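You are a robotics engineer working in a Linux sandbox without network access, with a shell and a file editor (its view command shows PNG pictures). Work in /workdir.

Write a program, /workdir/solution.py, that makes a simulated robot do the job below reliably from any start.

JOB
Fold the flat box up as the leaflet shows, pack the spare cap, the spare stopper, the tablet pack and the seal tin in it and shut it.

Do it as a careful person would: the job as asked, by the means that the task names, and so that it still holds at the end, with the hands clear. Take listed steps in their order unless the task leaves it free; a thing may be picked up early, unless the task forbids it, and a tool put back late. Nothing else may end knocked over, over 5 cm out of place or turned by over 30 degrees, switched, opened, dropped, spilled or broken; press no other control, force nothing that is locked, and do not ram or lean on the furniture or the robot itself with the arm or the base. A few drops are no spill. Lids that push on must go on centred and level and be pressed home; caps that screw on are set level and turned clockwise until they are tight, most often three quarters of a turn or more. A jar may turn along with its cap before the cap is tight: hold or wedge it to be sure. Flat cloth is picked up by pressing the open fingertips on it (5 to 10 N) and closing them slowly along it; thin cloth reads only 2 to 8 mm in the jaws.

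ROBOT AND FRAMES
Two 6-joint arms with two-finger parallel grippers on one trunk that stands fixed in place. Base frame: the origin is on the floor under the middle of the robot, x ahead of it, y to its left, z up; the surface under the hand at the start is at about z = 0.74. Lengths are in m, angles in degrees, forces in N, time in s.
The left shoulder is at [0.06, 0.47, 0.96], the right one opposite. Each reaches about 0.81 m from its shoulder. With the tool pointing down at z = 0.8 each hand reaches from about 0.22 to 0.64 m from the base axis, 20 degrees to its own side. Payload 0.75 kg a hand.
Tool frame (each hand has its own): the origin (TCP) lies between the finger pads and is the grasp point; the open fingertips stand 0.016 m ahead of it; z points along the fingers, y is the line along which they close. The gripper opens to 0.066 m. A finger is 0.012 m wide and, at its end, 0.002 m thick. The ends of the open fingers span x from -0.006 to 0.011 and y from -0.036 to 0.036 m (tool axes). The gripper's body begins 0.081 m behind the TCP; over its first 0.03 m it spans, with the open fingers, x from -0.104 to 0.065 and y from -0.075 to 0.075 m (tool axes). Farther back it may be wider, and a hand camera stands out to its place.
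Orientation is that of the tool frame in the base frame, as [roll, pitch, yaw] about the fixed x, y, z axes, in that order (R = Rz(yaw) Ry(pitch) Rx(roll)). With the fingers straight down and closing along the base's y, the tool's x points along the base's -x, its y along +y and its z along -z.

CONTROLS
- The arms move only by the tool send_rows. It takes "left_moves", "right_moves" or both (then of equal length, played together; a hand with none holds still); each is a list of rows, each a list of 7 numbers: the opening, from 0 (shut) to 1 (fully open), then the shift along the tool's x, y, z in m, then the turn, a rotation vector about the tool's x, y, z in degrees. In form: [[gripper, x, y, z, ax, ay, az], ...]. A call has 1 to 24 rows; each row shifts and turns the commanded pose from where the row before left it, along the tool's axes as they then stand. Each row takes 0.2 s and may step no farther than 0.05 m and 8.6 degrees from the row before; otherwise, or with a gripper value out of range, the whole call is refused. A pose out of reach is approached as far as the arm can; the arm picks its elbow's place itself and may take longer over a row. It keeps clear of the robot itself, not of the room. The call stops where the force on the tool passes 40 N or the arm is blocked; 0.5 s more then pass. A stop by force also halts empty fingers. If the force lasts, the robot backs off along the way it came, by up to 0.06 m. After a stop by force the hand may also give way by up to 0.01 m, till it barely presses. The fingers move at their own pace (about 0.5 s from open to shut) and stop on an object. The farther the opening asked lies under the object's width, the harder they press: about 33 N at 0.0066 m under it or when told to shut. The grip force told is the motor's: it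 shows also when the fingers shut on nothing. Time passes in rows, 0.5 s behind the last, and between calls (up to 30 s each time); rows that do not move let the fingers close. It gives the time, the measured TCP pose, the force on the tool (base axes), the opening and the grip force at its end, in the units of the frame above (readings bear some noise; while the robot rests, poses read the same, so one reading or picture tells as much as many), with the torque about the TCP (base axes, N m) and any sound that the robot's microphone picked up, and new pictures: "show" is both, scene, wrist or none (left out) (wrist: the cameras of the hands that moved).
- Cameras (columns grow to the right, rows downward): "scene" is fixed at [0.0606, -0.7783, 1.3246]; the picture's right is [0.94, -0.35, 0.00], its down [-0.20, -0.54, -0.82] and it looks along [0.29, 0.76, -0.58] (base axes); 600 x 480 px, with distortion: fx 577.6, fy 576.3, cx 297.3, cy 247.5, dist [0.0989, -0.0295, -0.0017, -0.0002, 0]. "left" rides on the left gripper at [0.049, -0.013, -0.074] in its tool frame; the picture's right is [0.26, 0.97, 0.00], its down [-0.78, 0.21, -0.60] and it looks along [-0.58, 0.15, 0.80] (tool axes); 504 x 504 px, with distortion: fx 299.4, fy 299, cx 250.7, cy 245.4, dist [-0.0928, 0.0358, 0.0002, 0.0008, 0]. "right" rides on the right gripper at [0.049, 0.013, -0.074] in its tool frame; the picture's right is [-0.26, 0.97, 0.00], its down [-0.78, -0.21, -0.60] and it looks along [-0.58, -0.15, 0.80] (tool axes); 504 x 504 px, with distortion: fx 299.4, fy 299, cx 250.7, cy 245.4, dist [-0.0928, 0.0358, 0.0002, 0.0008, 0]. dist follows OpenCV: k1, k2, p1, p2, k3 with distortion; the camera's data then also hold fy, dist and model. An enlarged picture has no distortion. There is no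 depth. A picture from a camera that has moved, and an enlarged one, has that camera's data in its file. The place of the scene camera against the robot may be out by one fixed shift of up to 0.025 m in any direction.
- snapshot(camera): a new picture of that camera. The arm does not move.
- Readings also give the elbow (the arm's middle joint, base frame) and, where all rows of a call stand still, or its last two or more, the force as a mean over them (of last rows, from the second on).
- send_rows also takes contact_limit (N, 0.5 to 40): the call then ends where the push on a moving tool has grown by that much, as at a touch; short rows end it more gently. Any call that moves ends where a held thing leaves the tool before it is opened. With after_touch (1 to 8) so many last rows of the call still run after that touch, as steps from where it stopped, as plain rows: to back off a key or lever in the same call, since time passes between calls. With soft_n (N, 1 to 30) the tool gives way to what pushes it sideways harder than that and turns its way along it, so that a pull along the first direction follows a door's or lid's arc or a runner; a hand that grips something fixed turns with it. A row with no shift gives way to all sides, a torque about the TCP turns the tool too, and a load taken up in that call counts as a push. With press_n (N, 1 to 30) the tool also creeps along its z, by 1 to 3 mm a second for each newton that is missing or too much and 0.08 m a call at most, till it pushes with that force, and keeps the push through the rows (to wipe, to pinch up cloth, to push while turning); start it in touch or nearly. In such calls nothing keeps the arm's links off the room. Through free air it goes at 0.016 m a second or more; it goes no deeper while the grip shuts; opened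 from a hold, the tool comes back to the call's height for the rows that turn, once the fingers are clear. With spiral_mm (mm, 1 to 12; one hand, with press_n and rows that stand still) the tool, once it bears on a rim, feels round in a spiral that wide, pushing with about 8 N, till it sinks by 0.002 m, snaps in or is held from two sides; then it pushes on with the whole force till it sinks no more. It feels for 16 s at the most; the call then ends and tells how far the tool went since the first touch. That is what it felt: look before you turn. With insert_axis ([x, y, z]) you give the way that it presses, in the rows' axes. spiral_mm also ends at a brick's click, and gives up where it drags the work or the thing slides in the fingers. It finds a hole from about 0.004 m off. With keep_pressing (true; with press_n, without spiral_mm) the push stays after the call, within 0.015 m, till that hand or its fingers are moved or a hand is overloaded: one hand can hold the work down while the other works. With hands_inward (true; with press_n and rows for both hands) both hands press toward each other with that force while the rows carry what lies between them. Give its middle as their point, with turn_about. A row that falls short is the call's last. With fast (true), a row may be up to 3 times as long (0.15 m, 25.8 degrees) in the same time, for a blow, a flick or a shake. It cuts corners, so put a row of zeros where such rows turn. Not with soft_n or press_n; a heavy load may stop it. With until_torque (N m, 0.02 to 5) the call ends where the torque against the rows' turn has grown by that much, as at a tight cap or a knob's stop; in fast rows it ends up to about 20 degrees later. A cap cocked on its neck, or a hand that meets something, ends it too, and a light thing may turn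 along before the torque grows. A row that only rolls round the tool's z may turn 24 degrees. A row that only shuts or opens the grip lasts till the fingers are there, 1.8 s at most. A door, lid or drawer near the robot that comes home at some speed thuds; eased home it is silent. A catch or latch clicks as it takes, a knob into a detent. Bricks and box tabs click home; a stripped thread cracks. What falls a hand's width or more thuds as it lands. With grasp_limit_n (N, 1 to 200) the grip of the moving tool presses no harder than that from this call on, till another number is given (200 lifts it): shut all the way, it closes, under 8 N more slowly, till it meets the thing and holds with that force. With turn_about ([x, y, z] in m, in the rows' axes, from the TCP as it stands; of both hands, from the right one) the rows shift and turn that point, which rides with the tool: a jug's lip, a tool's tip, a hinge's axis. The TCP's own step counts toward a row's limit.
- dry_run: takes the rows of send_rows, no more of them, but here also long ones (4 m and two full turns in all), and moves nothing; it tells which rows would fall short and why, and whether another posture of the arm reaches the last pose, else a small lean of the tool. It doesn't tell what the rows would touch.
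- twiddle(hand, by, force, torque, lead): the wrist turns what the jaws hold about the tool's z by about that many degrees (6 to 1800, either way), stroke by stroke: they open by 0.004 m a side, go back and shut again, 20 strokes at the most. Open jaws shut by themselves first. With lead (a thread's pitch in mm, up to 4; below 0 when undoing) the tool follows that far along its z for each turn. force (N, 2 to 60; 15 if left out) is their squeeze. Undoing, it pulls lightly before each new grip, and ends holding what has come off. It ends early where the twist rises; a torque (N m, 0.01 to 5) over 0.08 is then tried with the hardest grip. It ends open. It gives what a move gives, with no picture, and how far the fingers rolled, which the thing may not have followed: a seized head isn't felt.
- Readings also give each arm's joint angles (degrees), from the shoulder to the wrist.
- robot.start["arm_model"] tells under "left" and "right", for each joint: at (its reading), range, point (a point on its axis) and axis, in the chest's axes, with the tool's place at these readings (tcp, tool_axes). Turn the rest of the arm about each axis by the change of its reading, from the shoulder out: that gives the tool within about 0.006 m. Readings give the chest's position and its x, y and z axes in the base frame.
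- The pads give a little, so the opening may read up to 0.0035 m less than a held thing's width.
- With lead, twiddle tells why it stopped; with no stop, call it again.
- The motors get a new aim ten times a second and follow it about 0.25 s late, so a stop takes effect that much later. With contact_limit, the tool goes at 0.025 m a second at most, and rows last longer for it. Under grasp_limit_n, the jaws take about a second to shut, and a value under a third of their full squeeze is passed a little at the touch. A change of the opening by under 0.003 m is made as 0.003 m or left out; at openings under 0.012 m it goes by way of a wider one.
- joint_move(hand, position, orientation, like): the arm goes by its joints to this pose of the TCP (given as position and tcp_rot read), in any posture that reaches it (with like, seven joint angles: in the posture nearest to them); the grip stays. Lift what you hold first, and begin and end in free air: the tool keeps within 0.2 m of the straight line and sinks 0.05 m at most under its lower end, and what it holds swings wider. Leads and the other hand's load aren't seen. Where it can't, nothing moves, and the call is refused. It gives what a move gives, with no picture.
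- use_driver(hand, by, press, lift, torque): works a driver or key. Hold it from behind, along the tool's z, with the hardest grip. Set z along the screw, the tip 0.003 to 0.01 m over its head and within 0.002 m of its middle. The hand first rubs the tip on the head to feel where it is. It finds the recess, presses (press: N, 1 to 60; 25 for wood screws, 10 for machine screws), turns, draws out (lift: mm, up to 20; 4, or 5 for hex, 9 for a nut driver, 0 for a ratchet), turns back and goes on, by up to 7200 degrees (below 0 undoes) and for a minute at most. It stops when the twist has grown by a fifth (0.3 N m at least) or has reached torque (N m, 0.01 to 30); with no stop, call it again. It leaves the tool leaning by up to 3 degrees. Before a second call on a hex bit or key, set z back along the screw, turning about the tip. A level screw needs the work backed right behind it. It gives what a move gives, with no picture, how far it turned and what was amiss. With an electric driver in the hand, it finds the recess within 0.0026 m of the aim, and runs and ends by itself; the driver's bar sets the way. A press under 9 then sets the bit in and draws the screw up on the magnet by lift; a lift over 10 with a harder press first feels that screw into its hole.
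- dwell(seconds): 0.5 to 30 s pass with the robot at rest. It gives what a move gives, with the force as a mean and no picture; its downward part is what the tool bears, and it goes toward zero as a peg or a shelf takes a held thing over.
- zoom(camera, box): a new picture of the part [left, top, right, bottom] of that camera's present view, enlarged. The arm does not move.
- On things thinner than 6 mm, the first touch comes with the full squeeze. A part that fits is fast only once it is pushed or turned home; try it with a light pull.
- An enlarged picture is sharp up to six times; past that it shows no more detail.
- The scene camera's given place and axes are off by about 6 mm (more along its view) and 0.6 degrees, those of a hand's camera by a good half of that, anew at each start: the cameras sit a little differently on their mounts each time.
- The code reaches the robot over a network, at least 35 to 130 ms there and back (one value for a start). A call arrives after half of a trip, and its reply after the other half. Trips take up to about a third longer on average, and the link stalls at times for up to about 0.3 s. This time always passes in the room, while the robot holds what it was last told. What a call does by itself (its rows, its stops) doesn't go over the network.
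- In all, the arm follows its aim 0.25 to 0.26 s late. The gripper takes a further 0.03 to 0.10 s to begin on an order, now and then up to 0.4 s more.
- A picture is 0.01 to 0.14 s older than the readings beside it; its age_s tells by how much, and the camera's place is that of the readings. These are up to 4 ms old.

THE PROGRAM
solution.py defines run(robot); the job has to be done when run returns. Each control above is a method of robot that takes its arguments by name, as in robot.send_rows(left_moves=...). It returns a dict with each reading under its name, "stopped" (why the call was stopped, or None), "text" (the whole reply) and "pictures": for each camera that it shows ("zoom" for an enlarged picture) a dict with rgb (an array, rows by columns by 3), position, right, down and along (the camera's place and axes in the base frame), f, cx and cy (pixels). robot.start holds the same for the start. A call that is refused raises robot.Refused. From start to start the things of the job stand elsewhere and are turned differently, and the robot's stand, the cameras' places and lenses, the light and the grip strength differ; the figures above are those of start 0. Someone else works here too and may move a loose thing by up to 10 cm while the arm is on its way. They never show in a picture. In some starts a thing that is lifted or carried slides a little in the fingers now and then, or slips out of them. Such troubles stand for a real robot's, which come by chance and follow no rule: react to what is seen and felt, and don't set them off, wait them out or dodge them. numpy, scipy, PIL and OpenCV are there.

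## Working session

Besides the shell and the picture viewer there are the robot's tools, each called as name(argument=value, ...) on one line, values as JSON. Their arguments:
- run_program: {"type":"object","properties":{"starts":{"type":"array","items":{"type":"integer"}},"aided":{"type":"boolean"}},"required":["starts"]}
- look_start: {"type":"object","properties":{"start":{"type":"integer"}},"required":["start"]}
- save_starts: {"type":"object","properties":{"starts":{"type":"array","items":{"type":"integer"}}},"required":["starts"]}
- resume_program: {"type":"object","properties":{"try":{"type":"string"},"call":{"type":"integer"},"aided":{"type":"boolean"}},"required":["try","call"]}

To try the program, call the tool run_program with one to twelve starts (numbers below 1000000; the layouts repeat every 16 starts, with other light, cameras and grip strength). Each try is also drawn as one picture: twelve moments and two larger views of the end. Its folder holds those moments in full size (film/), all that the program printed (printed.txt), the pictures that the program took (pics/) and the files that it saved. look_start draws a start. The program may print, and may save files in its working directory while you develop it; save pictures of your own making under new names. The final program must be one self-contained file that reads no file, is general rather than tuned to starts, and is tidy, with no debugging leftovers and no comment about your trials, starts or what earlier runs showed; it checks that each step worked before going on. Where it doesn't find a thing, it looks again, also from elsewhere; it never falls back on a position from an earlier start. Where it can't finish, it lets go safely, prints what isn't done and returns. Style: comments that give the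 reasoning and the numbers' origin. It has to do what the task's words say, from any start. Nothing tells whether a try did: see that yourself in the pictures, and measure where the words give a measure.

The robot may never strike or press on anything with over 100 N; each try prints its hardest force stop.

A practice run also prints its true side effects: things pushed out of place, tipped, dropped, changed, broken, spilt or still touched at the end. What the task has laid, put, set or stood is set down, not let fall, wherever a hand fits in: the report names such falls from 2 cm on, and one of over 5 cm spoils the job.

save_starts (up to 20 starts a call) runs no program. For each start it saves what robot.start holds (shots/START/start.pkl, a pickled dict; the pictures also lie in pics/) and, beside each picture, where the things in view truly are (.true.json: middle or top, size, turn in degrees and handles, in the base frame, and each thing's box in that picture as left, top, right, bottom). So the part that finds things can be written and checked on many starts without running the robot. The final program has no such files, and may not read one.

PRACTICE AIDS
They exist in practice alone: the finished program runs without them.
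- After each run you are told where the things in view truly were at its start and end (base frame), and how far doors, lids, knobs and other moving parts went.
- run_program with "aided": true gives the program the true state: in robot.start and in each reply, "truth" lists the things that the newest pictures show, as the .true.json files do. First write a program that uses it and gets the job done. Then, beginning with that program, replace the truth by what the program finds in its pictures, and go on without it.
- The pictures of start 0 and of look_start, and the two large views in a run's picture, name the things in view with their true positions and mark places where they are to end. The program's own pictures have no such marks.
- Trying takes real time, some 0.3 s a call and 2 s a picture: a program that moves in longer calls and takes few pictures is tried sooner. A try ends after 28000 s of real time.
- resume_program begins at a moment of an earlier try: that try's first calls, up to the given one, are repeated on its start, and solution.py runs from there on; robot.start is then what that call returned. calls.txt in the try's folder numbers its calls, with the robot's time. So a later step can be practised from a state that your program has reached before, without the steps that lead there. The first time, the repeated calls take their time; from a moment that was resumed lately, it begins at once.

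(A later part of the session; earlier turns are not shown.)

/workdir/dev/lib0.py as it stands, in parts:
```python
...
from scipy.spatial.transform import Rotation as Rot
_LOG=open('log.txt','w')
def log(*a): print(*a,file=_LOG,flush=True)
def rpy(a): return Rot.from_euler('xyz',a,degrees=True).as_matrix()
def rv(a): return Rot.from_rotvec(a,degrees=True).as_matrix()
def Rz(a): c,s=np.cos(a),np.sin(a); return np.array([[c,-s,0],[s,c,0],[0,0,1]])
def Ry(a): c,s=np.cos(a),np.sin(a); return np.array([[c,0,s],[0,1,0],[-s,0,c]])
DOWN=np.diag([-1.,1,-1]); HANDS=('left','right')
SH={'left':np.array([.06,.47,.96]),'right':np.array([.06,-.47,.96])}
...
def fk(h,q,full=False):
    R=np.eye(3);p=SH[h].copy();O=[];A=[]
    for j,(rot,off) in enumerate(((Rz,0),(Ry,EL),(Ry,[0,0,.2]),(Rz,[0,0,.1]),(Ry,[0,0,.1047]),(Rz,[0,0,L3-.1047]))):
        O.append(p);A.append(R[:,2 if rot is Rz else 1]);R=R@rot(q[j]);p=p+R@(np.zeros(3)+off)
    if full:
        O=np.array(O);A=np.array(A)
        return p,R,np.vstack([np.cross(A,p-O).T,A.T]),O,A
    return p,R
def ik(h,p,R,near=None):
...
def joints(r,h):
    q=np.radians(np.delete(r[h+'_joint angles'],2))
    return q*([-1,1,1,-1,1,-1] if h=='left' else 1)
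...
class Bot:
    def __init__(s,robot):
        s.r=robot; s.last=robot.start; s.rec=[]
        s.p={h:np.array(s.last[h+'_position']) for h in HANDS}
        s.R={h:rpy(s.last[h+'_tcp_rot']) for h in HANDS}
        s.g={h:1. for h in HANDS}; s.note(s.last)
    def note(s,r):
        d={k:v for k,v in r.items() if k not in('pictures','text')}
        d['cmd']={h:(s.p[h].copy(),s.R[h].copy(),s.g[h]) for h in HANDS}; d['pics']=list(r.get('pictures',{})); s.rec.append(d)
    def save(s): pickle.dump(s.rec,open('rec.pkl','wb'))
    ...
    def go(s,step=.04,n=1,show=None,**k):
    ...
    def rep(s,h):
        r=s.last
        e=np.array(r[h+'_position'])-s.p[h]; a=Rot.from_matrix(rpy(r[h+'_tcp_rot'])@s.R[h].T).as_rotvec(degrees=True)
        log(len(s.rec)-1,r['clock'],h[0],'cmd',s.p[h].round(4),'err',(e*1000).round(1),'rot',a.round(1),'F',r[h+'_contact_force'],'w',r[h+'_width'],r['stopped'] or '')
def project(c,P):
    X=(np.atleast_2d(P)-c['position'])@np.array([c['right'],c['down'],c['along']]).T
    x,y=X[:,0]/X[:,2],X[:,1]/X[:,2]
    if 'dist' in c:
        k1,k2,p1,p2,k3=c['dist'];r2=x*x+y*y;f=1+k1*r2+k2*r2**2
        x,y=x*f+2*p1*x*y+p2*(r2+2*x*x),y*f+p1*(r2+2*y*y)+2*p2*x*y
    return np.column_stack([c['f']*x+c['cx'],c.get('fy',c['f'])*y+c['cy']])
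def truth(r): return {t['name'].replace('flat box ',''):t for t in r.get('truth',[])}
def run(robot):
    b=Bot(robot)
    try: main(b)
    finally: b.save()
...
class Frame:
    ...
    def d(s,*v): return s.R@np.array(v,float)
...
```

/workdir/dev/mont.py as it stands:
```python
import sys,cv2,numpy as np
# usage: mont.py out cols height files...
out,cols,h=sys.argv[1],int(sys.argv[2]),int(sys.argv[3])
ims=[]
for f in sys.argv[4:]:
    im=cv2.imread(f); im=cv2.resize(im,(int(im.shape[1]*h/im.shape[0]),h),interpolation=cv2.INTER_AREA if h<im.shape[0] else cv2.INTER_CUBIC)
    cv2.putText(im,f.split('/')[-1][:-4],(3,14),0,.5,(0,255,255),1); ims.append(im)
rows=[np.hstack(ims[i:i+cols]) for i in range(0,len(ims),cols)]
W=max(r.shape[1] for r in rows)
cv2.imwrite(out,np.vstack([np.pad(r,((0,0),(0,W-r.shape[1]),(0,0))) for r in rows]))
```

View /tmp/a.png

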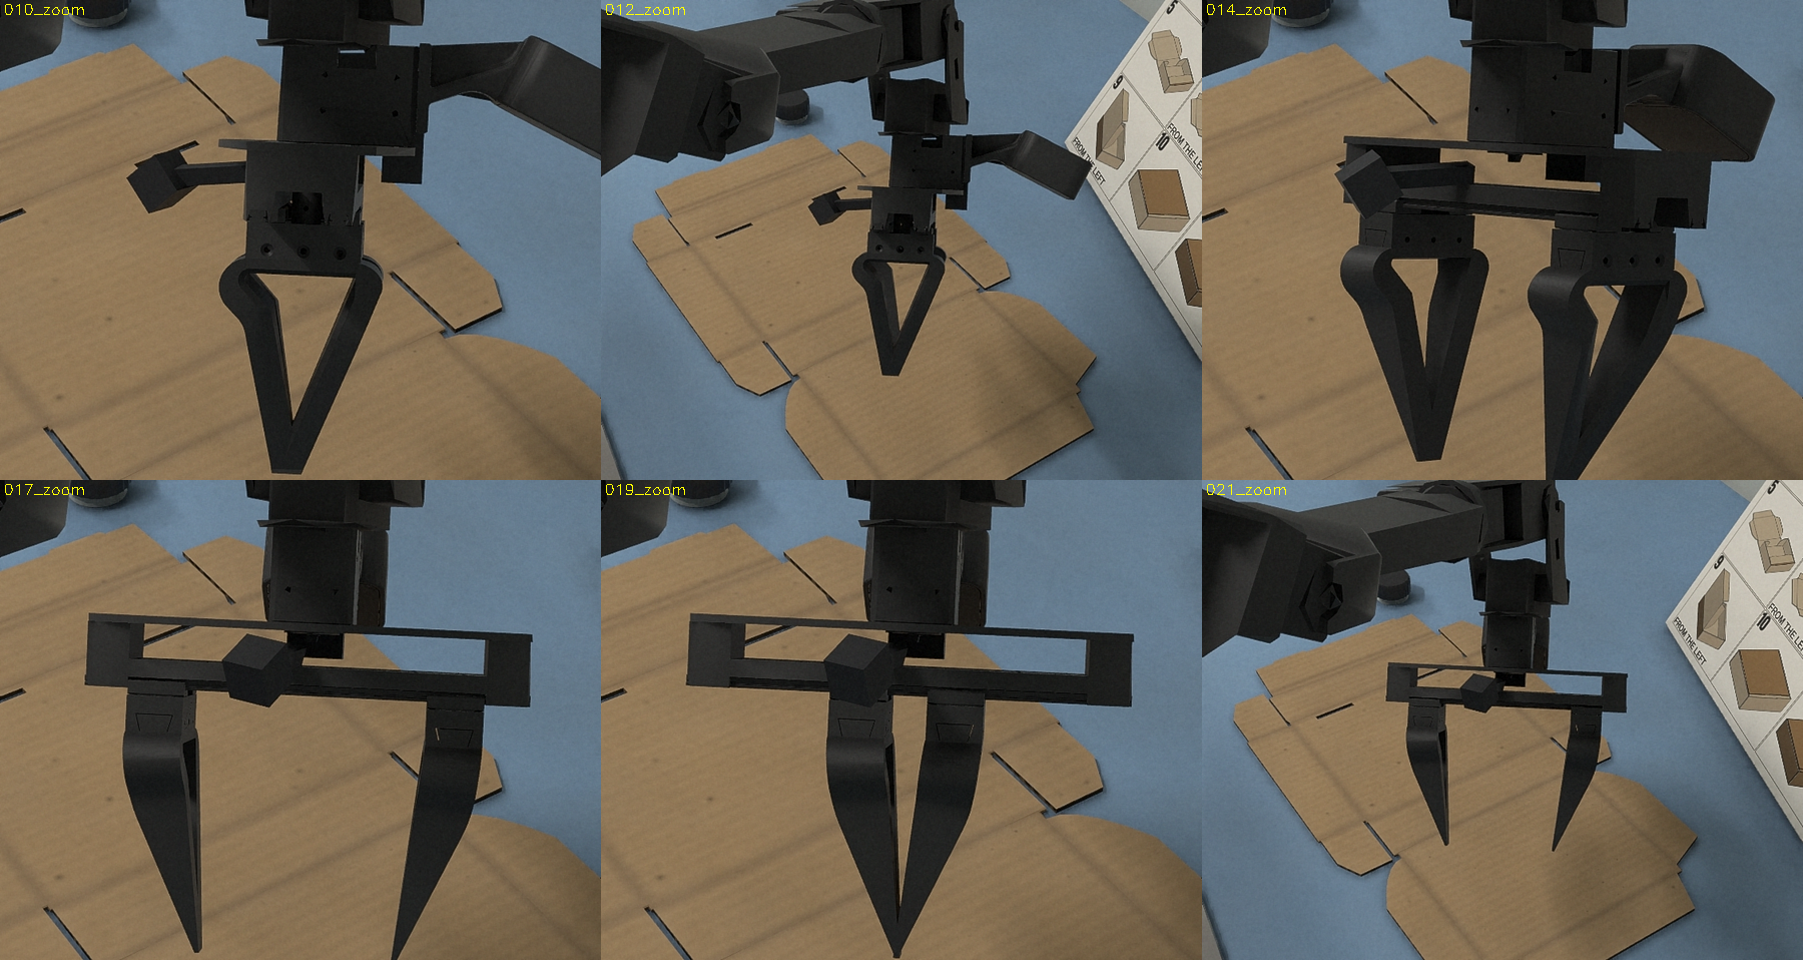

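```bash
cd /workdir && d=runs/005_start4; python3 dev/mont.py /tmp/a.png 3 400 $d/pics/003_{scene,left,right}.png $d/pics/004_{scene,left}.png $d/pics/005_left.png
```

```text
(no output)
```

View /tmp/a.png

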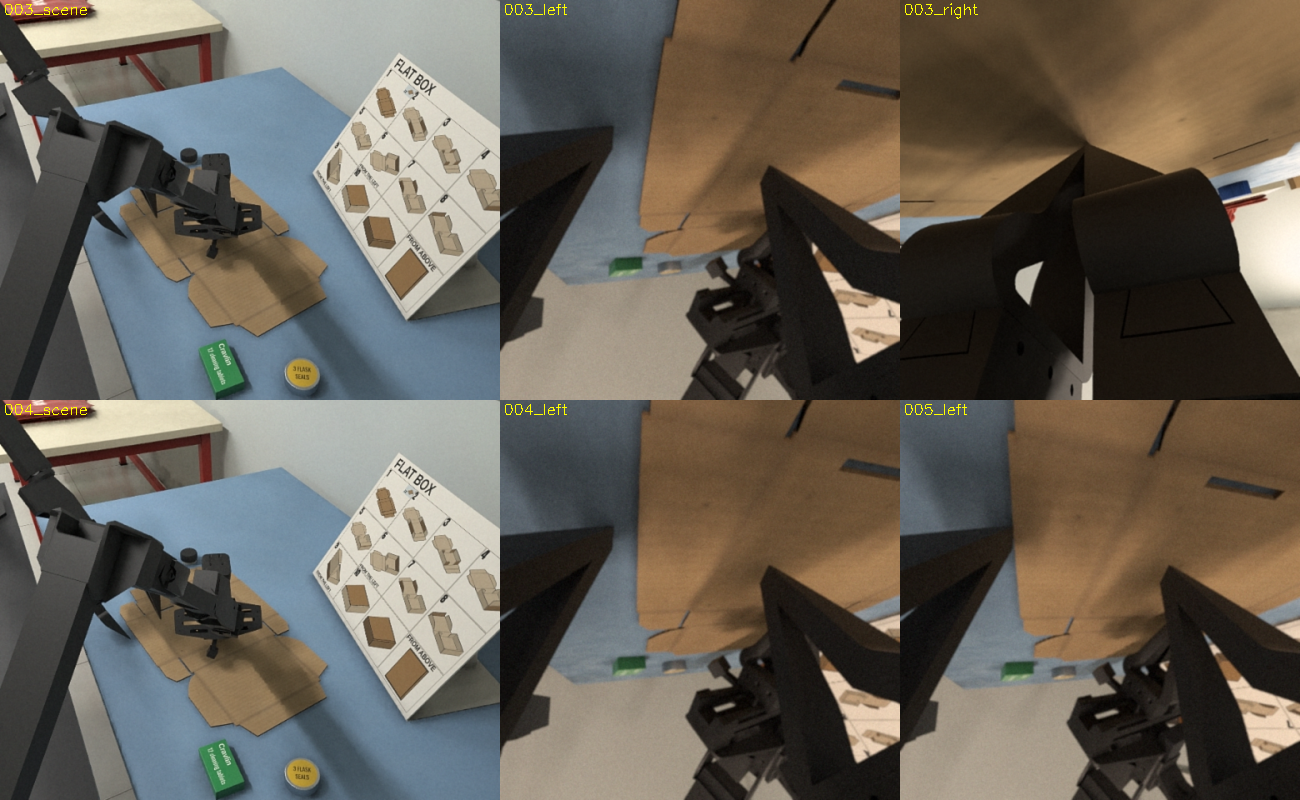

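```bash
cd /workdir/dev && cat > stiff.py <<'EOF'
import sys; from lib0 import *
np.set_printoptions(precision=2,suppress=True,linewidth=150)
D=[]
for f in sys.argv[1:]:
    rec=pickle.load(open(f'../runs/{f}/rec.pkl','rb'))
    for h in HANDS:
        last=None
        for r in rec:
            if last is not None and r['clock']==last: continue
            last=r['clock']
            p,R,g=r['cmd'][h]; q0=joints(r,h)
            q=ik(h,np.array(r[h+'_position']),rpy(r[h+'_tcp_rot']),q0); qc=ik(h,p,R,q0)
            J=fk(h,q,True)[2]; tau=-J.T@np.r_[r[h+'_contact_force'],r[h+'_wrist_torque']]
            D.append(np.r_[np.degrees(qc-q),tau,np.degrees(q-q0)])
D=np.array(D); print(len(D),np.abs(D[:,12:]).max(0))
import matplotlib; matplotlib.use('Agg'); import matplotlib.pyplot as plt
fig,ax=plt.subplots(2,3,figsize=(12,6))
for j in range(6):
    ax.flat[j].plot(D[:,j],D[:,6+j],'.'); ax.flat[j].grid(); k=np.polyfit(np.radians(D[:,j]),D[:,6+j],1); print(j,k)
plt.savefig('/tmp/a.png',dpi=80)
EOF
python3 stiff.py 005_start4 004_start4; python3 -c "import mujoco" ; python3 -c "import numba"; which gcc g++
```

```text
66 [0.07 0.09 0.12 0.44 0.15 0.46]Traceback (most recent call last):
  File "/workdir/dev/stiff.py", line 16, in <module>
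    import matplotlib; matplotlib.use('Agg'); import matplotlib.pyplot as plt
    ^^^^^^^^^^^^^^^^^
ModuleNotFoundError: No module named 'matplotlib'
Traceback (most recent call last):
  File "<string>", line 1, in <module>
    import numba
ModuleNotFoundError: No module named 'numba'
which: no gcc in (/usr/local/sbin:/usr/local/bin:/usr/sbin:/usr/bin:/sbin:/bin)
which: no g++ in (/usr/local/sbin:/usr/local/bin:/usr/sbin:/usr/bin:/sbin:/bin)
```

```bash
cd /workdir/dev && python3 -c "import mujoco; print(mujoco.__version__)"; cat > plot.py <<'EOF'
import numpy as np,cv2
COL=[(200,60,0),(0,0,220),(0,150,0),(160,0,160),(0,140,200),(90,90,90)]
def plots(panels,cols=3,w=400,h=260,out='/tmp/a.png'):
    ims=[]
    for title,series in panels:
        im=np.full((h,w,3),255,np.uint8); X=np.concatenate([np.asarray(s[0],float) for s in series]);Y=np.concatenate([np.asarray(s[1],float) for s in series])
        x0,x1,y0,y1=X.min(),X.max()+1e-9,Y.min(),Y.max()+1e-9
        P=lambda x,y:(int(45+(x-x0)/(x1-x0)*(w-55)),int(h-22-(y-y0)/(y1-y0)*(h-42)))
        for t in np.linspace(0,1,5):
            x=x0+t*(x1-x0);y=y0+t*(y1-y0)
            cv2.line(im,P(x,y0),P(x,y1),(225,)*3);cv2.line(im,P(x0,y),P(x1,y),(225,)*3)
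            cv2.putText(im,f'{x:.3g}',(P(x,y0)[0]-18,h-6),0,.35,(0,0,0));cv2.putText(im,f'{y:.3g}',(1,P(x0,y)[1]+4),0,.35,(0,0,0))
        for k,s in enumerate(series):
            pts=[P(a,b) for a,b in zip(s[0],s[1])]
            for p in pts: cv2.circle(im,p,2,COL[k%6],-1)
            if len(s)>2: cv2.polylines(im,[np.array(pts)],False,COL[k%6])
        cv2.putText(im,title,(50,13),0,.45,(0,0,0)); ims.append(im)
    while len(ims)%cols: ims.append(ims[0]*0+255)
    cv2.imwrite(out,np.vstack([np.hstack(ims[i:i+cols]) for i in range(0,len(ims),cols)]))
EOF
sed -i '/^import matplotlib/,$d' stiff.py; cat >> stiff.py <<'EOF'
from plot import plots
for j in range(6): print(j,np.polyfit(np.radians(D[:,j]),D[:,6+j],1))
plots([(str(j),[(D[:,j],D[:,6+j])]) for j in range(6)])
EOF
python3 stiff.py 005_start4 004_start4
```

```text
3.10.0
66 [0.07 0.09 0.12 0.44 0.15 0.46]
0 [52.19  0.05]
1 [229.62   0.61]
2 [169.97  -0.05]
3 [-4.56 -0.16]
4 [77.28 -0.06]
5 [-1.32 -0.01]
```

View /tmp/a.png

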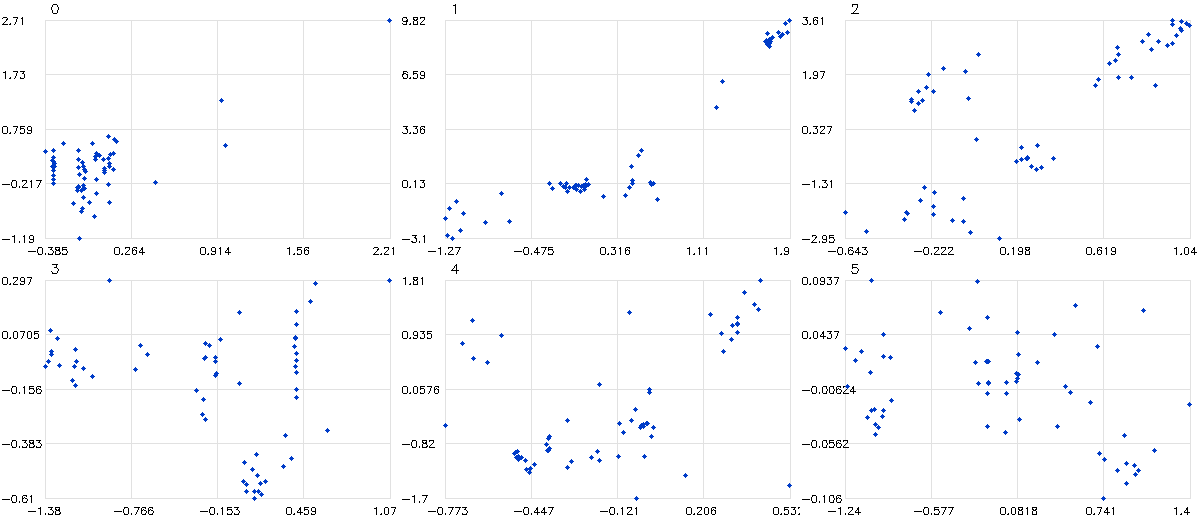

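```bash
cd /workdir && python3 - <<'EOF'
s=open('dev/lib0.py').read()
s=s.replace("s.R={h:rpy(s.last[h+'_tcp_rot']) for h in HANDS}","s.R={h:DOWN.copy() for h in HANDS}")
s=s.replace("_LOG=open('log.txt','w')\ndef log(*a): print(*a,file=_LOG,flush=True)","_LOG=[]\ndef log(*a):\n    if not _LOG: _LOG.append(open('log.txt','w'))\n    print(*a,file=_LOG[0],flush=True)")
s=s.replace("d['pics']=list(r.get('pictures',{}))","d['pics']={c:{k:v for k,v in p.items() if k!='rgb'} for c,p in r.get('pictures',{}).items()}")
open('dev/lib0.py','w').write(s)
EOF
cat dev/lib0.py > solution.py; cat >> solution.py <<'EOF'
def main(b):
    T=truth(b.last)['flat box']; F=Frame(T['centre'],T['yaw']+180)
    rng=np.random.default_rng(int(T['centre'][0]*1000))
    park={'left':([.33,.42,1.0],DOWN,1),'right':([.33,-.42,1.0],DOWN,1)}
    b.go(**park)
    for h in HANDS:
        n=0
        while n<32:
            sg=1 if h=='left' else -1
            P=np.array([rng.uniform(.32,.46),F.c[1]+sg*rng.uniform(-.08,.2),rng.uniform(.79,.93)])
            az=np.arctan2(*(P-SH[h])[1::-1])
            R=Rz(az+np.radians(rng.uniform(-50,50)))@Ry(-np.radians(rng.uniform(-10,40)))@DOWN@Rz(np.radians(rng.uniform(-100,100)))
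            q=ik(h,P,R,joints(b.last,h))
            if q is None or abs(q[4])<.3 or q[2]<.4: continue
            cam=P+R@[.049,-sg*.013,-.074]; d=R@[-.45,sg*.15,.88]
            if d[2]>-.6: continue
            x=F.R.T@(cam+d*(.74-cam[2])/d[2]-F.c)
            if abs(x[0])>.12 or not -.25<x[1]<.15: continue
            pts=[P+R@np.array(v) for v in([-.11,0,-.1],[.06,0,-.07],[0,.075,-.08],[0,-.075,-.08],[0,0,-.2])]
            if any(p[2]<.78 or (p[0]<.23 and p[2]<.88) or p[0]>.5+.6*(p[2]-.74) for p in pts): continue
            try: 
                keep=(b.p[h].copy(),b.R[h].copy()); b.go(**{h:(P,R,1)})
            except ValueError: continue
            b.go(**{h:(P,R,1)},n=3,show='wrist')
            n+=1
        b.go(**{h:(b.p[h]*[1,1,0]+[0,0,.95]+(SH[h]-b.p[h])*[.1,.2,0],b.R[h],1)})
        b.go(**{h:park[h]})
EOF
```

```text
(no output)
```

run_program(starts=[4,10], aided=true)

```text
start 4: the program ran to its end; ended at 252 s after 133 calls; force stops 0; side effects: none; picture: runs/006_start4/film.png
truly, at the start (base frame, m): flat box middle [0.441, 0.005, 0.741], turned -173.0 degrees; spare cap middle [0.39, 0.353, 0.752], turned 129.0 degrees; flat box inside top [0.442, 0.003, 0.743], turned -173.0 degrees; spare stopper middle [0.501, 0.221, 0.753], turned 144.0 degrees; tablet pack middle [0.339, -0.312, 0.75], turned -94.0 degrees; seal tin middle [0.435, -0.375, 0.749], turned -31.0 degrees; flat box wall top middle [0.426, 0.125, 0.741], turned to -0.0 degrees (shut 90.0, open 0.0); flat box inner wall middle [0.423, 0.149, 0.741], turned to 0.0 degrees (shut 90.0, open 0.0); flat box front wall middle [0.429, 0.1, 0.741], turned to -0.0 degrees (shut 90.0, open 0.0); flat box right front ear middle [0.317, 0.088, 0.741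], turned to -0.0 degrees (shut 90.0, open 0.0); flat box right back ear middle [0.341, -0.103, 0.741], turned to 0.0 degrees (shut 90.0, open 0.0); flat box left front ear middle [0.541, 0.116, 0.741], turned to -0.0 degrees (shut 90.0, open 0.0); flat box right side middle [0.329, -0.009, 0.741], turned to 0.0 degrees (shut 90.0, open 0.0); flat box right lid wing middle [0.363, -0.195, 0.741], turned to 0.0 degrees (shut 90.0, open 0.0); flat box back wall middle [0.453, -0.09, 0.741], turned to -0.0 degrees (shut 90.0, open 0.0); flat box left side middle [0.554, 0.019, 0.741], turned to 0.0 degrees (shut 90.0, open 0.0)
truly, at the end (base frame, m): flat box middle [0.441, 0.005, 0.741], turned -173.0 degrees; flat box inside top [0.442, 0.003, 0.743], turned -173.0 degrees; tablet pack middle [0.339, -0.312, 0.75], turned -94.0 degrees; seal tin middle [0.435, -0.375, 0.749], turned -31.0 degrees; flat box lid flap middle [0.476, -0.265, 0.741], turned to 0.0 degrees (shut 90.0, open 0.0); flat box right lid wing middle [0.363, -0.195, 0.741], turned to 0.0 degrees (shut 90.0, open 0.0); flat box lid middle [0.465, -0.18, 0.741], turned to 0.0 degrees (shut 90.0, open 0.0); flat box inner wall middle [0.423, 0.149, 0.741], turned to 0.0 degrees (shut 90.0, open 0.0); flat box wall top middle [0.426, 0.125, 0.741], turned to -0.0 degrees (shut 90.0, open 0.0); flat box right back ear middle [0.341, -0.103, 0.741], turned to 0.0 degrees (shut 90.0, open 0.0); flat box right front ear middle [0.317, 0.088, 0.741], turned to -0.0 degrees (shut 90.0, open 0.0); flat box front wall middle [0.429, 0.1, 0.741], turned to -0.0 degrees (shut 90.0, open 0.0); flat box left lid wing middle [0.568, -0.169, 0.741], turned to 0.0 degrees (shut 90.0, open 0.0); flat box back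 wall middle [0.453, -0.09, 0.741], turned to -0.0 degrees (shut 90.0, open 0.0)
truly, parts that move: flat box wall top turns from 90 (shut) to 0 (open) degrees: -0 at the start, -0 to -0 on the way, -0 at the end; flat box inner wall turns from 90 (shut) to 0 (open) degrees: 0 at the start, 0 to 0 on the way, 0 at the end; flat box front wall turns from 90 (shut) to 0 (open) degrees: -0 at the start, -0 to -0 on the way, -0 at the end; flat box right front ear turns from 90 (shut) to 0 (open) degrees: -0 at the start, -0 to -0 on the way, -0 at the end; flat box right back ear turns from 90 (shut) to 0 (open) degrees: 0 at the start, 0 to 0 on the way, 0 at the end; flat box left front ear turns from 90 (shut) to 0 (open) degrees: -0 at the start, -0 to -0 on the way, -0 at the end; flat box right side turns from 90 (shut) to 0 (open) degrees: 0 at the start, 0 to 0 on the way, 0 at the end; flat box right lid wing turns from 90 (shut) to 0 (open) degrees: 0 at the start, 0 to 0 on the way, 0 at the end

start 10: the program ran to its end; ended at 257 s after 133 calls; force stops 0; side effects: none; picture: runs/006_start10/film.png
truly, at the start (base frame, m): flat box middle [0.482, 0.003, 0.741], turned 179.0 degrees; spare cap middle [0.469, 0.332, 0.752], turned -46.0 degrees; flat box inside top [0.482, 0.002, 0.743], turned 179.0 degrees; spare stopper middle [0.555, 0.281, 0.753], turned -69.0 degrees; tablet pack middle [0.461, -0.352, 0.75], turned -155.0 degrees; seal tin middle [0.664, -0.297, 0.749], turned -140.0 degrees; flat box right front ear middle [0.371, 0.104, 0.741], turned to -0.0 degrees (shut 90.0, open 0.0); flat box right side middle [0.369, 0.006, 0.741], turned to 0.0 degrees (shut 90.0, open 0.0); flat box right lid wing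 middle [0.375, -0.183, 0.741], turned to 0.0 degrees (shut 90.0, open 0.0); flat box right back ear middle [0.367, -0.089, 0.741], turned to 0.0 degrees (shut 90.0, open 0.0); flat box front wall middle [0.484, 0.099, 0.741], turned to -0.0 degrees (shut 90.0, open 0.0); flat box wall top middle [0.485, 0.124, 0.741], turned to -0.0 degrees (shut 90.0, open 0.0); flat box inner wall middle [0.485, 0.148, 0.741], turned to 0.0 degrees (shut 90.0, open 0.0); flat box lid middle [0.478, -0.183, 0.741], turned to 0.0 degrees (shut 90.0, open 0.0); flat box back wall middle [0.48, -0.092, 0.741], turned to -0.0 degrees (shut 90.0, open 0.0); flat box lid flap middle [0.476, -0.269, 0.741], turned to 0.0 degrees (shut 90.0, open 0.0)
truly, at the end (base frame, m): flat box middle [0.482, 0.003, 0.741], turned 179.0 degrees; spare cap middle [0.469, 0.332, 0.752], turned -46.0 degrees; flat box inside top [0.482, 0.002, 0.743], turned 179.0 degrees; spare stopper middle [0.555, 0.281, 0.753], turned -69.0 degrees; tablet pack middle [0.461, -0.352, 0.75], turned -155.0 degrees; seal tin middle [0.664, -0.297, 0.749], turned -140.0 degrees; flat box lid flap middle [0.476, -0.269, 0.741], turned to 0.0 degrees (shut 90.0, open 0.0); flat box right lid wing middle [0.375, -0.183, 0.741], turned to 0.0 degrees (shut 90.0, open 0.0); flat box lid middle [0.478, -0.183, 0.741], turned to 0.0 degrees (shut 90.0, open 0.0); flat box inner wall middle [0.485, 0.148, 0.741], turned to 0.0 degrees (shut 90.0, open 0.0); flat box right front ear middle [0.371, 0.104, 0.741], turned to -0.0 degrees (shut 90.0, open 0.0); flat box right back ear middle [0.367, -0.089, 0.741], turned to 0.0 degrees (shut 90.0, open 0.0); flat box wall top middle [0.485, 0.124, 0.741], turned to -0.0 degrees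 (shut 90.0, open 0.0); flat box left lid wing middle [0.581, -0.188, 0.741], turned to 0.0 degrees (shut 90.0, open 0.0); flat box back wall middle [0.48, -0.092, 0.741], turned to -0.0 degrees (shut 90.0, open 0.0); flat box front wall middle [0.484, 0.099, 0.741], turned to -0.0 degrees (shut 90.0, open 0.0)
truly, parts that move: flat box right front ear turns from 90 (shut) to 0 (open) degrees: -0 at the start, -0 to -0 on the way, -0 at the end; flat box right side turns from 90 (shut) to 0 (open) degrees: 0 at the start, 0 to 0 on the way, 0 at the end; flat box right lid wing turns from 90 (shut) to 0 (open) degrees: 0 at the start, 0 to 0 on the way, 0 at the end; flat box right back ear turns from 90 (shut) to 0 (open) degrees: 0 at the start, 0 to 0 on the way, 0 at the end; flat box front wall turns from 90 (shut) to 0 (open) degrees: -0 at the start, -0 to -0 on the way, -0 at the end; flat box wall top turns from 90 (shut) to 0 (open) degrees: -0 at the start, -0 to -0 on the way, -0 at the end; flat box inner wall turns from 90 (shut) to 0 (open) degrees: 0 at the start, 0 to 0 on the way, 0 at the end; flat box lid turns from 90 (shut) to 0 (open) degrees: 0 at the start, 0 to 0 on the way, 0 at the end
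```

```bash
cd /workdir/dev && cat > flat.py <<'EOF'
from lib0 import *
import glob
from scipy.ndimage import map_coordinates
HALF=[(0,165.2),(33,165.2),(34,168.4),(65,168.4),(66,165.2),(85,165.2),(87.7,117.5),(92,117.5),None,(93.6,120),(93.6,126.5),(121,126.5),(131,107),(131,71.5),(133,71.5),(133,-71.5),(131.3,-71.5),(131.3,-101.5),(121.3,-121),(95,-121),None,(99,-128.5),(106,-136),(112.5,-146),(121.2,-161.5),(121.2,-234.8),(88,-248),(87.5,-255.5),(82,-255.5),(70,-289),(0,-289)]
def samples(step=4):
    P=[];N=[];I=[]
    for sg in(1,-1):
        for i,(a,b) in enumerate(zip(HALF,HALF[1:])):
            if a is None or b is None: continue
            a=np.array(a,float);b=np.array(b,float);L=np.linalg.norm(b-a)
            if L<8: continue
            d=(b-a)/L
            for t in np.arange(3,L-2.9,step): P.append((a+d*t)*[sg,1]);N.append(np.array([-d[1],d[0]])*[sg,1]);I.append(i)
    P=np.array(P);N=np.array(N)
    return np.c_[P,np.full(len(P),3)]/1000,np.c_[N,np.zeros(len(P))],np.array(I)
SP,SN,SI=samples()
def moved(c,x):
    R=Rot.from_rotvec(x[3:]).as_matrix(); d=dict(c); d['position']=np.array(c['position'])+x[:3]
    for k in('right','down','along'): d[k]=R@np.array(c[k])
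    return d
def fitcam(c,rgb,F,ranges=(45,45,30,20,12,8,5,4,4)):
    im=cv2.GaussianBlur(rgb.astype('f4'),(0,0),.8); G=im[...,0]-.5*im[...,2]; hue=(im[...,0]-im[...,2])/(im[...,0]+im[...,2]+10)
    P=F.c+SP@F.R.T;N=SN@F.R.T; x=np.zeros(6); H,W=G.shape
    for rg in ranges:
        cc=moved(c,x); u=project(cc,P); X=(P-cc['position'])@np.array([cc['right'],cc['down'],cc['along']]).T
        t=project(cc,P+.001*np.cross(N,[0,0,1]))-u; n=np.c_[t[:,1],-t[:,0]]; n/=np.linalg.norm(n,axis=1)[:,None]
        n*=np.sign(((project(cc,P+.001*N)-u)*n).sum(1))[:,None]
        ok=(X[:,2]>.02)&(np.hypot(X[:,0],X[:,1])<1.3*X[:,2])&(u[:,0]>8)&(u[:,0]<W-8)&(u[:,1]>8)&(u[:,1]<H-8)
        s=np.arange(-rg,rg+.01,.5); 
        def prof(A,o): 
            Q=u[:,None]+n[:,None]*(s+o)[None,:,None]; return map_coordinates(A,[Q[...,1],Q[...,0]],order=1,mode='nearest')
        w=np.clip(c['f']*.003/np.maximum(X[:,2],.02),2,12)
        g=prof(G,-.7)-prof(G,.7)
        Q=u[:,None]+n[:,None]*(s[None,:]+w[:,None]+2)[...,None]; ho=map_coordinates(hue,[Q[...,1],Q[...,0]],order=1,mode='nearest')
        g=g*((prof(hue,-3)>.12)&(ho<-.1))
        k=(g*(1-.3*np.abs(s)/rg)).argmax(1); i=np.arange(len(k)); ok&=(g[i,k]>6)&(k>0)&(k<len(s)-1); k=np.clip(k,1,len(s)-2)
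        a,b_,c_=g[i,k-1],g[i,k],g[i,k+1]; r=s[k]+.25*np.clip((a-c_)/(a-2*b_+c_-1e-6),-1,1)
        if ok.sum()<20: return None
        J=np.stack([((project(moved(c,x+e*1e-5),P)-u)*n).sum(1)/1e-5 for e in np.eye(6)],1)[ok]; r=r[ok]
        pr=1/np.array([.01]*3+[.06]*3)**2; dx=np.zeros(6)
        for it in range(8):
            e=r-J@dx; sc=max(rg/8,.5); w=1/(1+(e/sc)**2)/sc**2
            A=J.T@(J*w[:,None])+np.diag(pr); dx=np.linalg.solve(A,J.T@(w*r)-pr*x)
        x=x+dx
    return dict(x=x,cam=moved(c,x),A=A,n=int(ok.sum()),res=np.median(np.abs(e)),e=e,idx=np.where(ok)[0],nn=n[ok],depth=X[ok,2],inl=(np.abs(e)<1.5).mean())
def load(run):
    rec=pickle.load(open(f'../runs/{run}/rec.pkl','rb')); files={}
    for f in sorted(glob.glob(f'../runs/{run}/pics/*.png')): files.setdefault(f.split('_')[-1][:-4],[]).append(f)
    for r in rec:
        for c in r['pics']: r['pics'][c]['file']=files[c].pop(0)
    return rec
def rgb(c): return cv2.imread(c['file'])[...,::-1]
if __name__=='__main__':
    poses=pickle.load(open('poses.pkl','rb')); out=[]
    for run,st in(('006_start4',4),('006_start10',10)):
        c,U,V=poses[st];F=Frame(c,np.degrees(np.arctan2(U[1],U[0])))
        for i,r in enumerate(load(run)):
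            if i==0: continue
            for h,c in r['pics'].items():
                f=fitcam(c,rgb(c),F)
                if f: 
                    f.update(h=h,r=r,run=run,c=c,F=F); out.append(f)
                    R=rpy(r[h+'_tcp_rot']); tp=np.array(r[h+'_position'])+R[:,2]*.016; dR=Rot.from_rotvec(f['x'][3:]).as_matrix()
                    d=f['cam']['position']+dR@(tp-c['position'])-tp
                    if len(out)%4==0: print(run[-2:],h[0],f['n'],round(f['res'],2),round(f['inl'],2),'tip',(d*1000).round(1),'rot',np.degrees(f['x'][3:]).round(1),'tool',np.degrees(R.T@f['x'][3:]).round(1))
    pickle.dump(out,open('cal.pkl','wb'))
EOF
python3 flat.py
```

```text
t4 r 45 0.11 0.91 tip [-1.7 -1.8  3.5] rot [ 3.2  1.5 -2.6] tool [-3.2 -0.3  3. ]
t4 r 58 0.12 0.98 tip [1.1 0.2 9.1] rot [ 2.6  3.2 -2.8] tool [-2.3  2.2  3.8]
t4 r 73 0.11 0.96 tip [-2.8  3.2  3.6] rot [ 2.2  1.4 -3.3] tool [-2.4 -0.5  3.4]
t4 r 61 0.1 1.0 tip [ 2.6 -5.4  4.9] rot [ 2.6  2.9 -2.3] tool [-3.7 -1.6  2. ]
t4 r 45 0.18 0.89 tip [ 0.1  0.7 -0.3] rot [ 2.9  1.5 -2.8] tool [-1.  -2.1  3.6]
t4 r 43 0.16 0.93 tip [-0.5 -2.5 -2.9] rot [ 1.3  0.6 -3.4] tool [0.5 0.8 3.6]
t4 r 51 0.16 0.98 tip [-3.2  1.   1.4] rot [ 2.8  0.6 -2.8] tool [-2.1 -1.4  3.2]
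10 l 168 0.12 1.0 tip [ 8.6  2.1 -4.6] rot [ 0.5  0.9 -1.6] tool [0.9 0.7 1.6]
10 l 103 0.1 0.99 tip [ 4.6 -3.1 -5.5] rot [-0.2  0.9 -2.2] tool [ 0.6 -1.2  1.9]
10 l 144 0.13 0.99 tip [ 7.8  2.1 -5.5] rot [ 0.3  0.7 -2. ] tool [0.7 0.8 1.9]
10 l 77 0.1 0.97 tip [ 4.3 -2.2 -4.1] rot [-0.   0.8 -2. ] tool [ 0.4 -1.2  1.7]
10 l 127 0.2 1.0 tip [ 3.6  6.6 -6.8] rot [-0.   1.4 -2.1] tool [-0.4  1.3  2.1]
10 l 146 0.17 1.0 tip [ 5.1  4.  -3.3] rot [-0.4  2.  -1.7] tool [0.3 1.8 1.9]
10 l 184 0.1 0.99 tip [ 5.3 -4.6 -4.5] rot [-0.4 -0.1 -1.4] tool [ 0.1 -0.8  1.2]
10 l 143 0.16 0.94 tip [ 5.1  3.3 -6.1] rot [-0.7  1.2 -1.9] tool [0.9 0.6 2.1]
10 r 114 0.17 1.0 tip [-5.5 -2.3 -4.2] rot [ 7.5  4.7 -7.4] tool [-5.   4.8  9.2]
10 r 119 0.09 1.0 tip [-16.3  11.2   0.4] rot [ 9.   7.3 -0.7] tool [-11.1  -3.4   0.9]
10 r 93 0.09 0.99 tip [ 1.9  3.7 11.5] rot [ 9.1  4.8 -6.7] tool [ 0.7 -9.7  7.6]
10 r 91 0.11 1.0 tip [-2.5  7.9  1.4] rot [ 9.6  5.  -4.9] tool [ 0.3 11.3  3.7]
10 r 125 0.15 0.95 tip [-12.2   8.    2.1] rot [ 9.   6.2 -4.5] tool [-8.3 -7.4  4. ]
10 r 156 0.17 0.99 tip [-10.7   5.3   1.7] rot [ 8.8  6.1 -5.6] tool [-8.  -6.9  5.9]
10 r 75 0.09 1.0 tip [-9.6  7.7  2.2] rot [ 9.9  4.1 -5.6] tool [ -3.2 -10.7   4.7]
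10 r 111 0.09 1.0 tip [ 4.3 -4.1  1. ] rot [ 6.7  5.2 -6.9] tool [-2.7  4.7  9.6]
```

```bash
cd /workdir/dev && ls && cat > t1.py <<'EOF'
from flat import *
poses=pickle.load(open('poses.pkl','rb'))
c,U,V=poses[4];F=Frame(c,np.degrees(np.arctan2(U[1],U[0])))
rec=load('006_start4'); ims=[]
for r in rec[1:]:
    if 'left' in r['pics'] and len(ims)<3:
        c=r['pics']['left']; im=cv2.imread(c['file'])
        for u in project(c,F.c+SP@F.R.T):
            if np.abs(u).max()<2000: cv2.circle(im,tuple(int(x) for x in u),1,(0,0,255),-1)
        ims.append(im); print(im.reshape(-1,3).mean(0))
cv2.imwrite('/tmp/a.png',np.hstack(ims))
D=pickle.load(open('cal.pkl','rb'))
import collections; print(collections.Counter((f['run'],f['h']) for f in D))
EOF
python3 t1.py
```

```text
blank_rect.png
cal.pkl
flat.py
geo0.py
kin.py
lib0.py
log.txt
mont.py
plot.py
poses.pkl
rect.py
stiff.py
[ 94.122323   104.29443421 114.55387062]
[ 95.15395487 108.5527762  122.07592829]
[ 91.08943925 106.69854655 121.39045572]
Counter({('006_start10', 'left'): 32, ('006_start10', 'right'): 32, ('006_start4', 'right'): 28})
```

View /tmp/a.png

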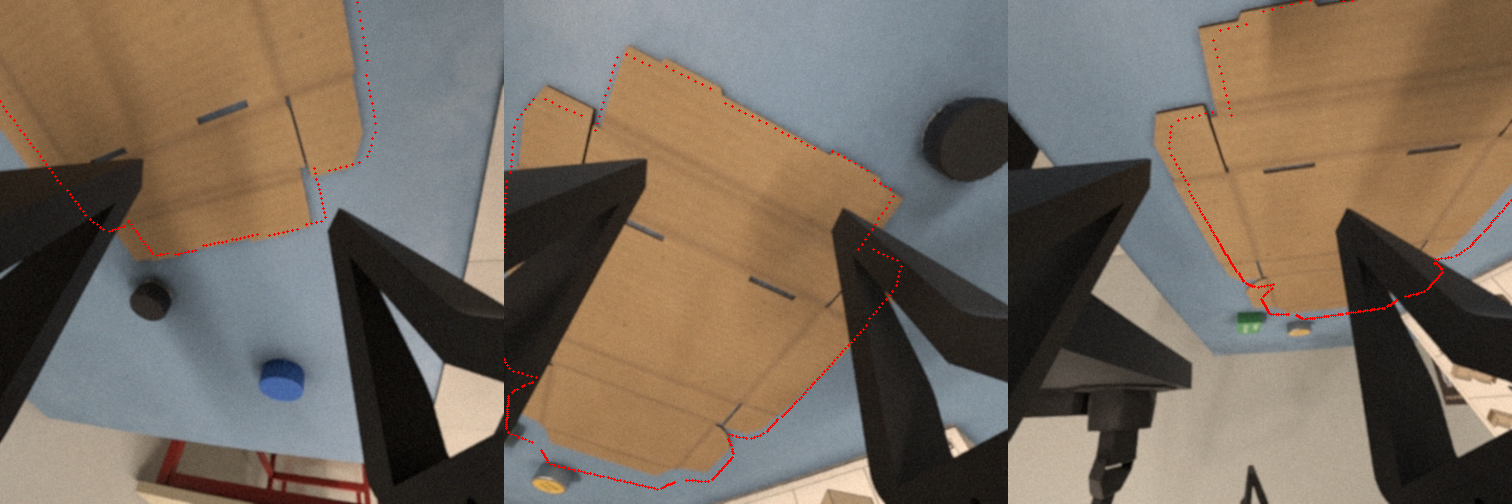

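```bash
cd /workdir/dev && cat > t1.py <<'EOF'
import numpy as np,cv2
from scipy.ndimage import gaussian_filter
for i in range(16):
    s=''
    for c in('scene','left','right'):
        im=cv2.GaussianBlur(cv2.imread(f'../shots/{i}/pics/000_{c}.png')[...,::-1].astype('f4'),(0,0),1.5)+1
        a=np.log(im[...,0]/im[...,2]);b=np.log(im[...,1]/np.sqrt(im[...,0]*im[...,2]));m=im.mean(2)>60
        h=gaussian_filter(np.histogram(a[m],np.arange(-1.2,1.21,.01))[0].astype(float),2);x=np.arange(-1.195,1.2,.01)
        t=x[(h*(x<-.15)).argmax()];k=x[(h*(x>t+.8)).argmax()]
        f=lambda v:np.median(b[m&(abs(a-v)<.03)])
        d=im.mean(2)<45
        s+=f' | T {t:5.2f} {f(t):5.2f} C {k:5.2f} {f(k):5.2f} d {k-t:4.2f} N {np.median(a[d]):5.2f}'
    print(i,s)
EOF
python3 t1.py 2>/dev/null
```

```text
0  | T -0.42  0.01 C  0.41  0.04 d 0.83 N -0.07 | T -0.41  0.01 C  0.42  0.04 d 0.83 N -0.05 | T -0.48  0.01 C  0.38  0.04 d 0.86 N -0.12
1  | T -0.34  0.03 C  0.48  0.07 d 0.82 N  0.02 | T -0.37  0.05 C  0.46  0.08 d 0.83 N -0.01 | T -0.36  0.04 C  0.48  0.08 d 0.84 N  0.02
2  | T -0.32  0.03 C  0.52  0.07 d 0.84 N  0.04 | T -0.28  0.02 C  0.54  0.05 d 0.82 N  0.11 | T -0.30  0.03 C  0.53  0.06 d 0.83 N  0.10
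3  | T -0.42  0.06 C  0.41  0.09 d 0.83 N -0.09 | T -0.28  0.04 C  0.53  0.08 d 0.81 N  0.10 | T -0.34  0.04 C  0.50  0.08 d 0.84 N  0.04
4  | T -0.32  0.03 C  0.50  0.07 d 0.82 N  0.03 | T -0.15  0.02 C  0.66  0.06 d 0.81 N  0.26 | T -0.21  0.03 C  0.62  0.07 d 0.83 N  0.21
5  | T -0.37  0.04 C  0.46  0.08 d 0.83 N -0.03 | T -0.33  0.03 C  0.48  0.07 d 0.81 N  0.03 | T -0.35  0.03 C  0.49  0.07 d 0.84 N  0.04
6  | T -0.34  0.04 C  0.50  0.08 d 0.84 N  0.03 | T -0.29  0.04 C  0.55  0.08 d 0.84 N  0.11 | T -0.25  0.04 C  0.58  0.08 d 0.83 N  0.15
7  | T -0.25  0.03 C  0.56  0.07 d 0.81 N  0.12 | T -0.30  0.03 C  0.62  0.07 d 0.92 N  0.09 | T -0.29  0.03 C  0.55  0.07 d 0.84 N  0.10
8  | T -0.19 -0.00 C  0.64  0.03 d 0.83 N  0.19 | T -0.28  0.01 C  0.55  0.05 d 0.83 N  0.10 | T -0.31  0.01 C  0.53  0.05 d 0.84 N  0.08
9  | T -0.22  0.05 C  0.61  0.08 d 0.83 N  0.13 | T -0.24  0.03 C  0.59  0.07 d 0.83 N  0.18 | T -0.19  0.01 C  0.65  0.05 d 0.84 N  0.23
10  | T -0.33  0.03 C  0.48  0.07 d 0.81 N  0.02 | T -0.28  0.02 C  0.52  0.07 d 0.80 N  0.07 | T -0.28  0.03 C  0.52  0.07 d 0.80 N  0.08
11  | T -0.38  0.03 C  0.44  0.06 d 0.82 N -0.06 | T -0.32  0.02 C  0.51  0.06 d 0.83 N  0.04 | T -0.33  0.04 C  0.51  0.07 d 0.84 N  0.05
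12  | T -0.33  0.04 C  0.50  0.07 d 0.83 N  0.03 | T -0.29  0.02 C  0.52  0.06 d 0.81 N  0.08 | T -0.34  0.02 C  0.47  0.06 d 0.81 N  0.01
13  | T -0.31  0.03 C  0.53  0.07 d 0.84 N  0.02 | T -0.29  0.03 C  0.53  0.07 d 0.82 N  0.07 | T -0.34  0.03 C  0.50  0.07 d 0.84 N  0.04
14  | T -0.32  0.04 C  0.50  0.07 d 0.82 N  0.04 | T -0.28  0.04 C  0.53  0.08 d 0.81 N  0.10 | T -0.32  0.04 C  0.50  0.07 d 0.82 N  0.05
15  | T -0.29  0.03 C  0.51  0.07 d 0.80 N  0.06 | T -0.24  0.02 C  0.56  0.05 d 0.80 N  0.12 | T -0.47  0.04 C  0.37  0.08 d 0.84 N -0.10
```

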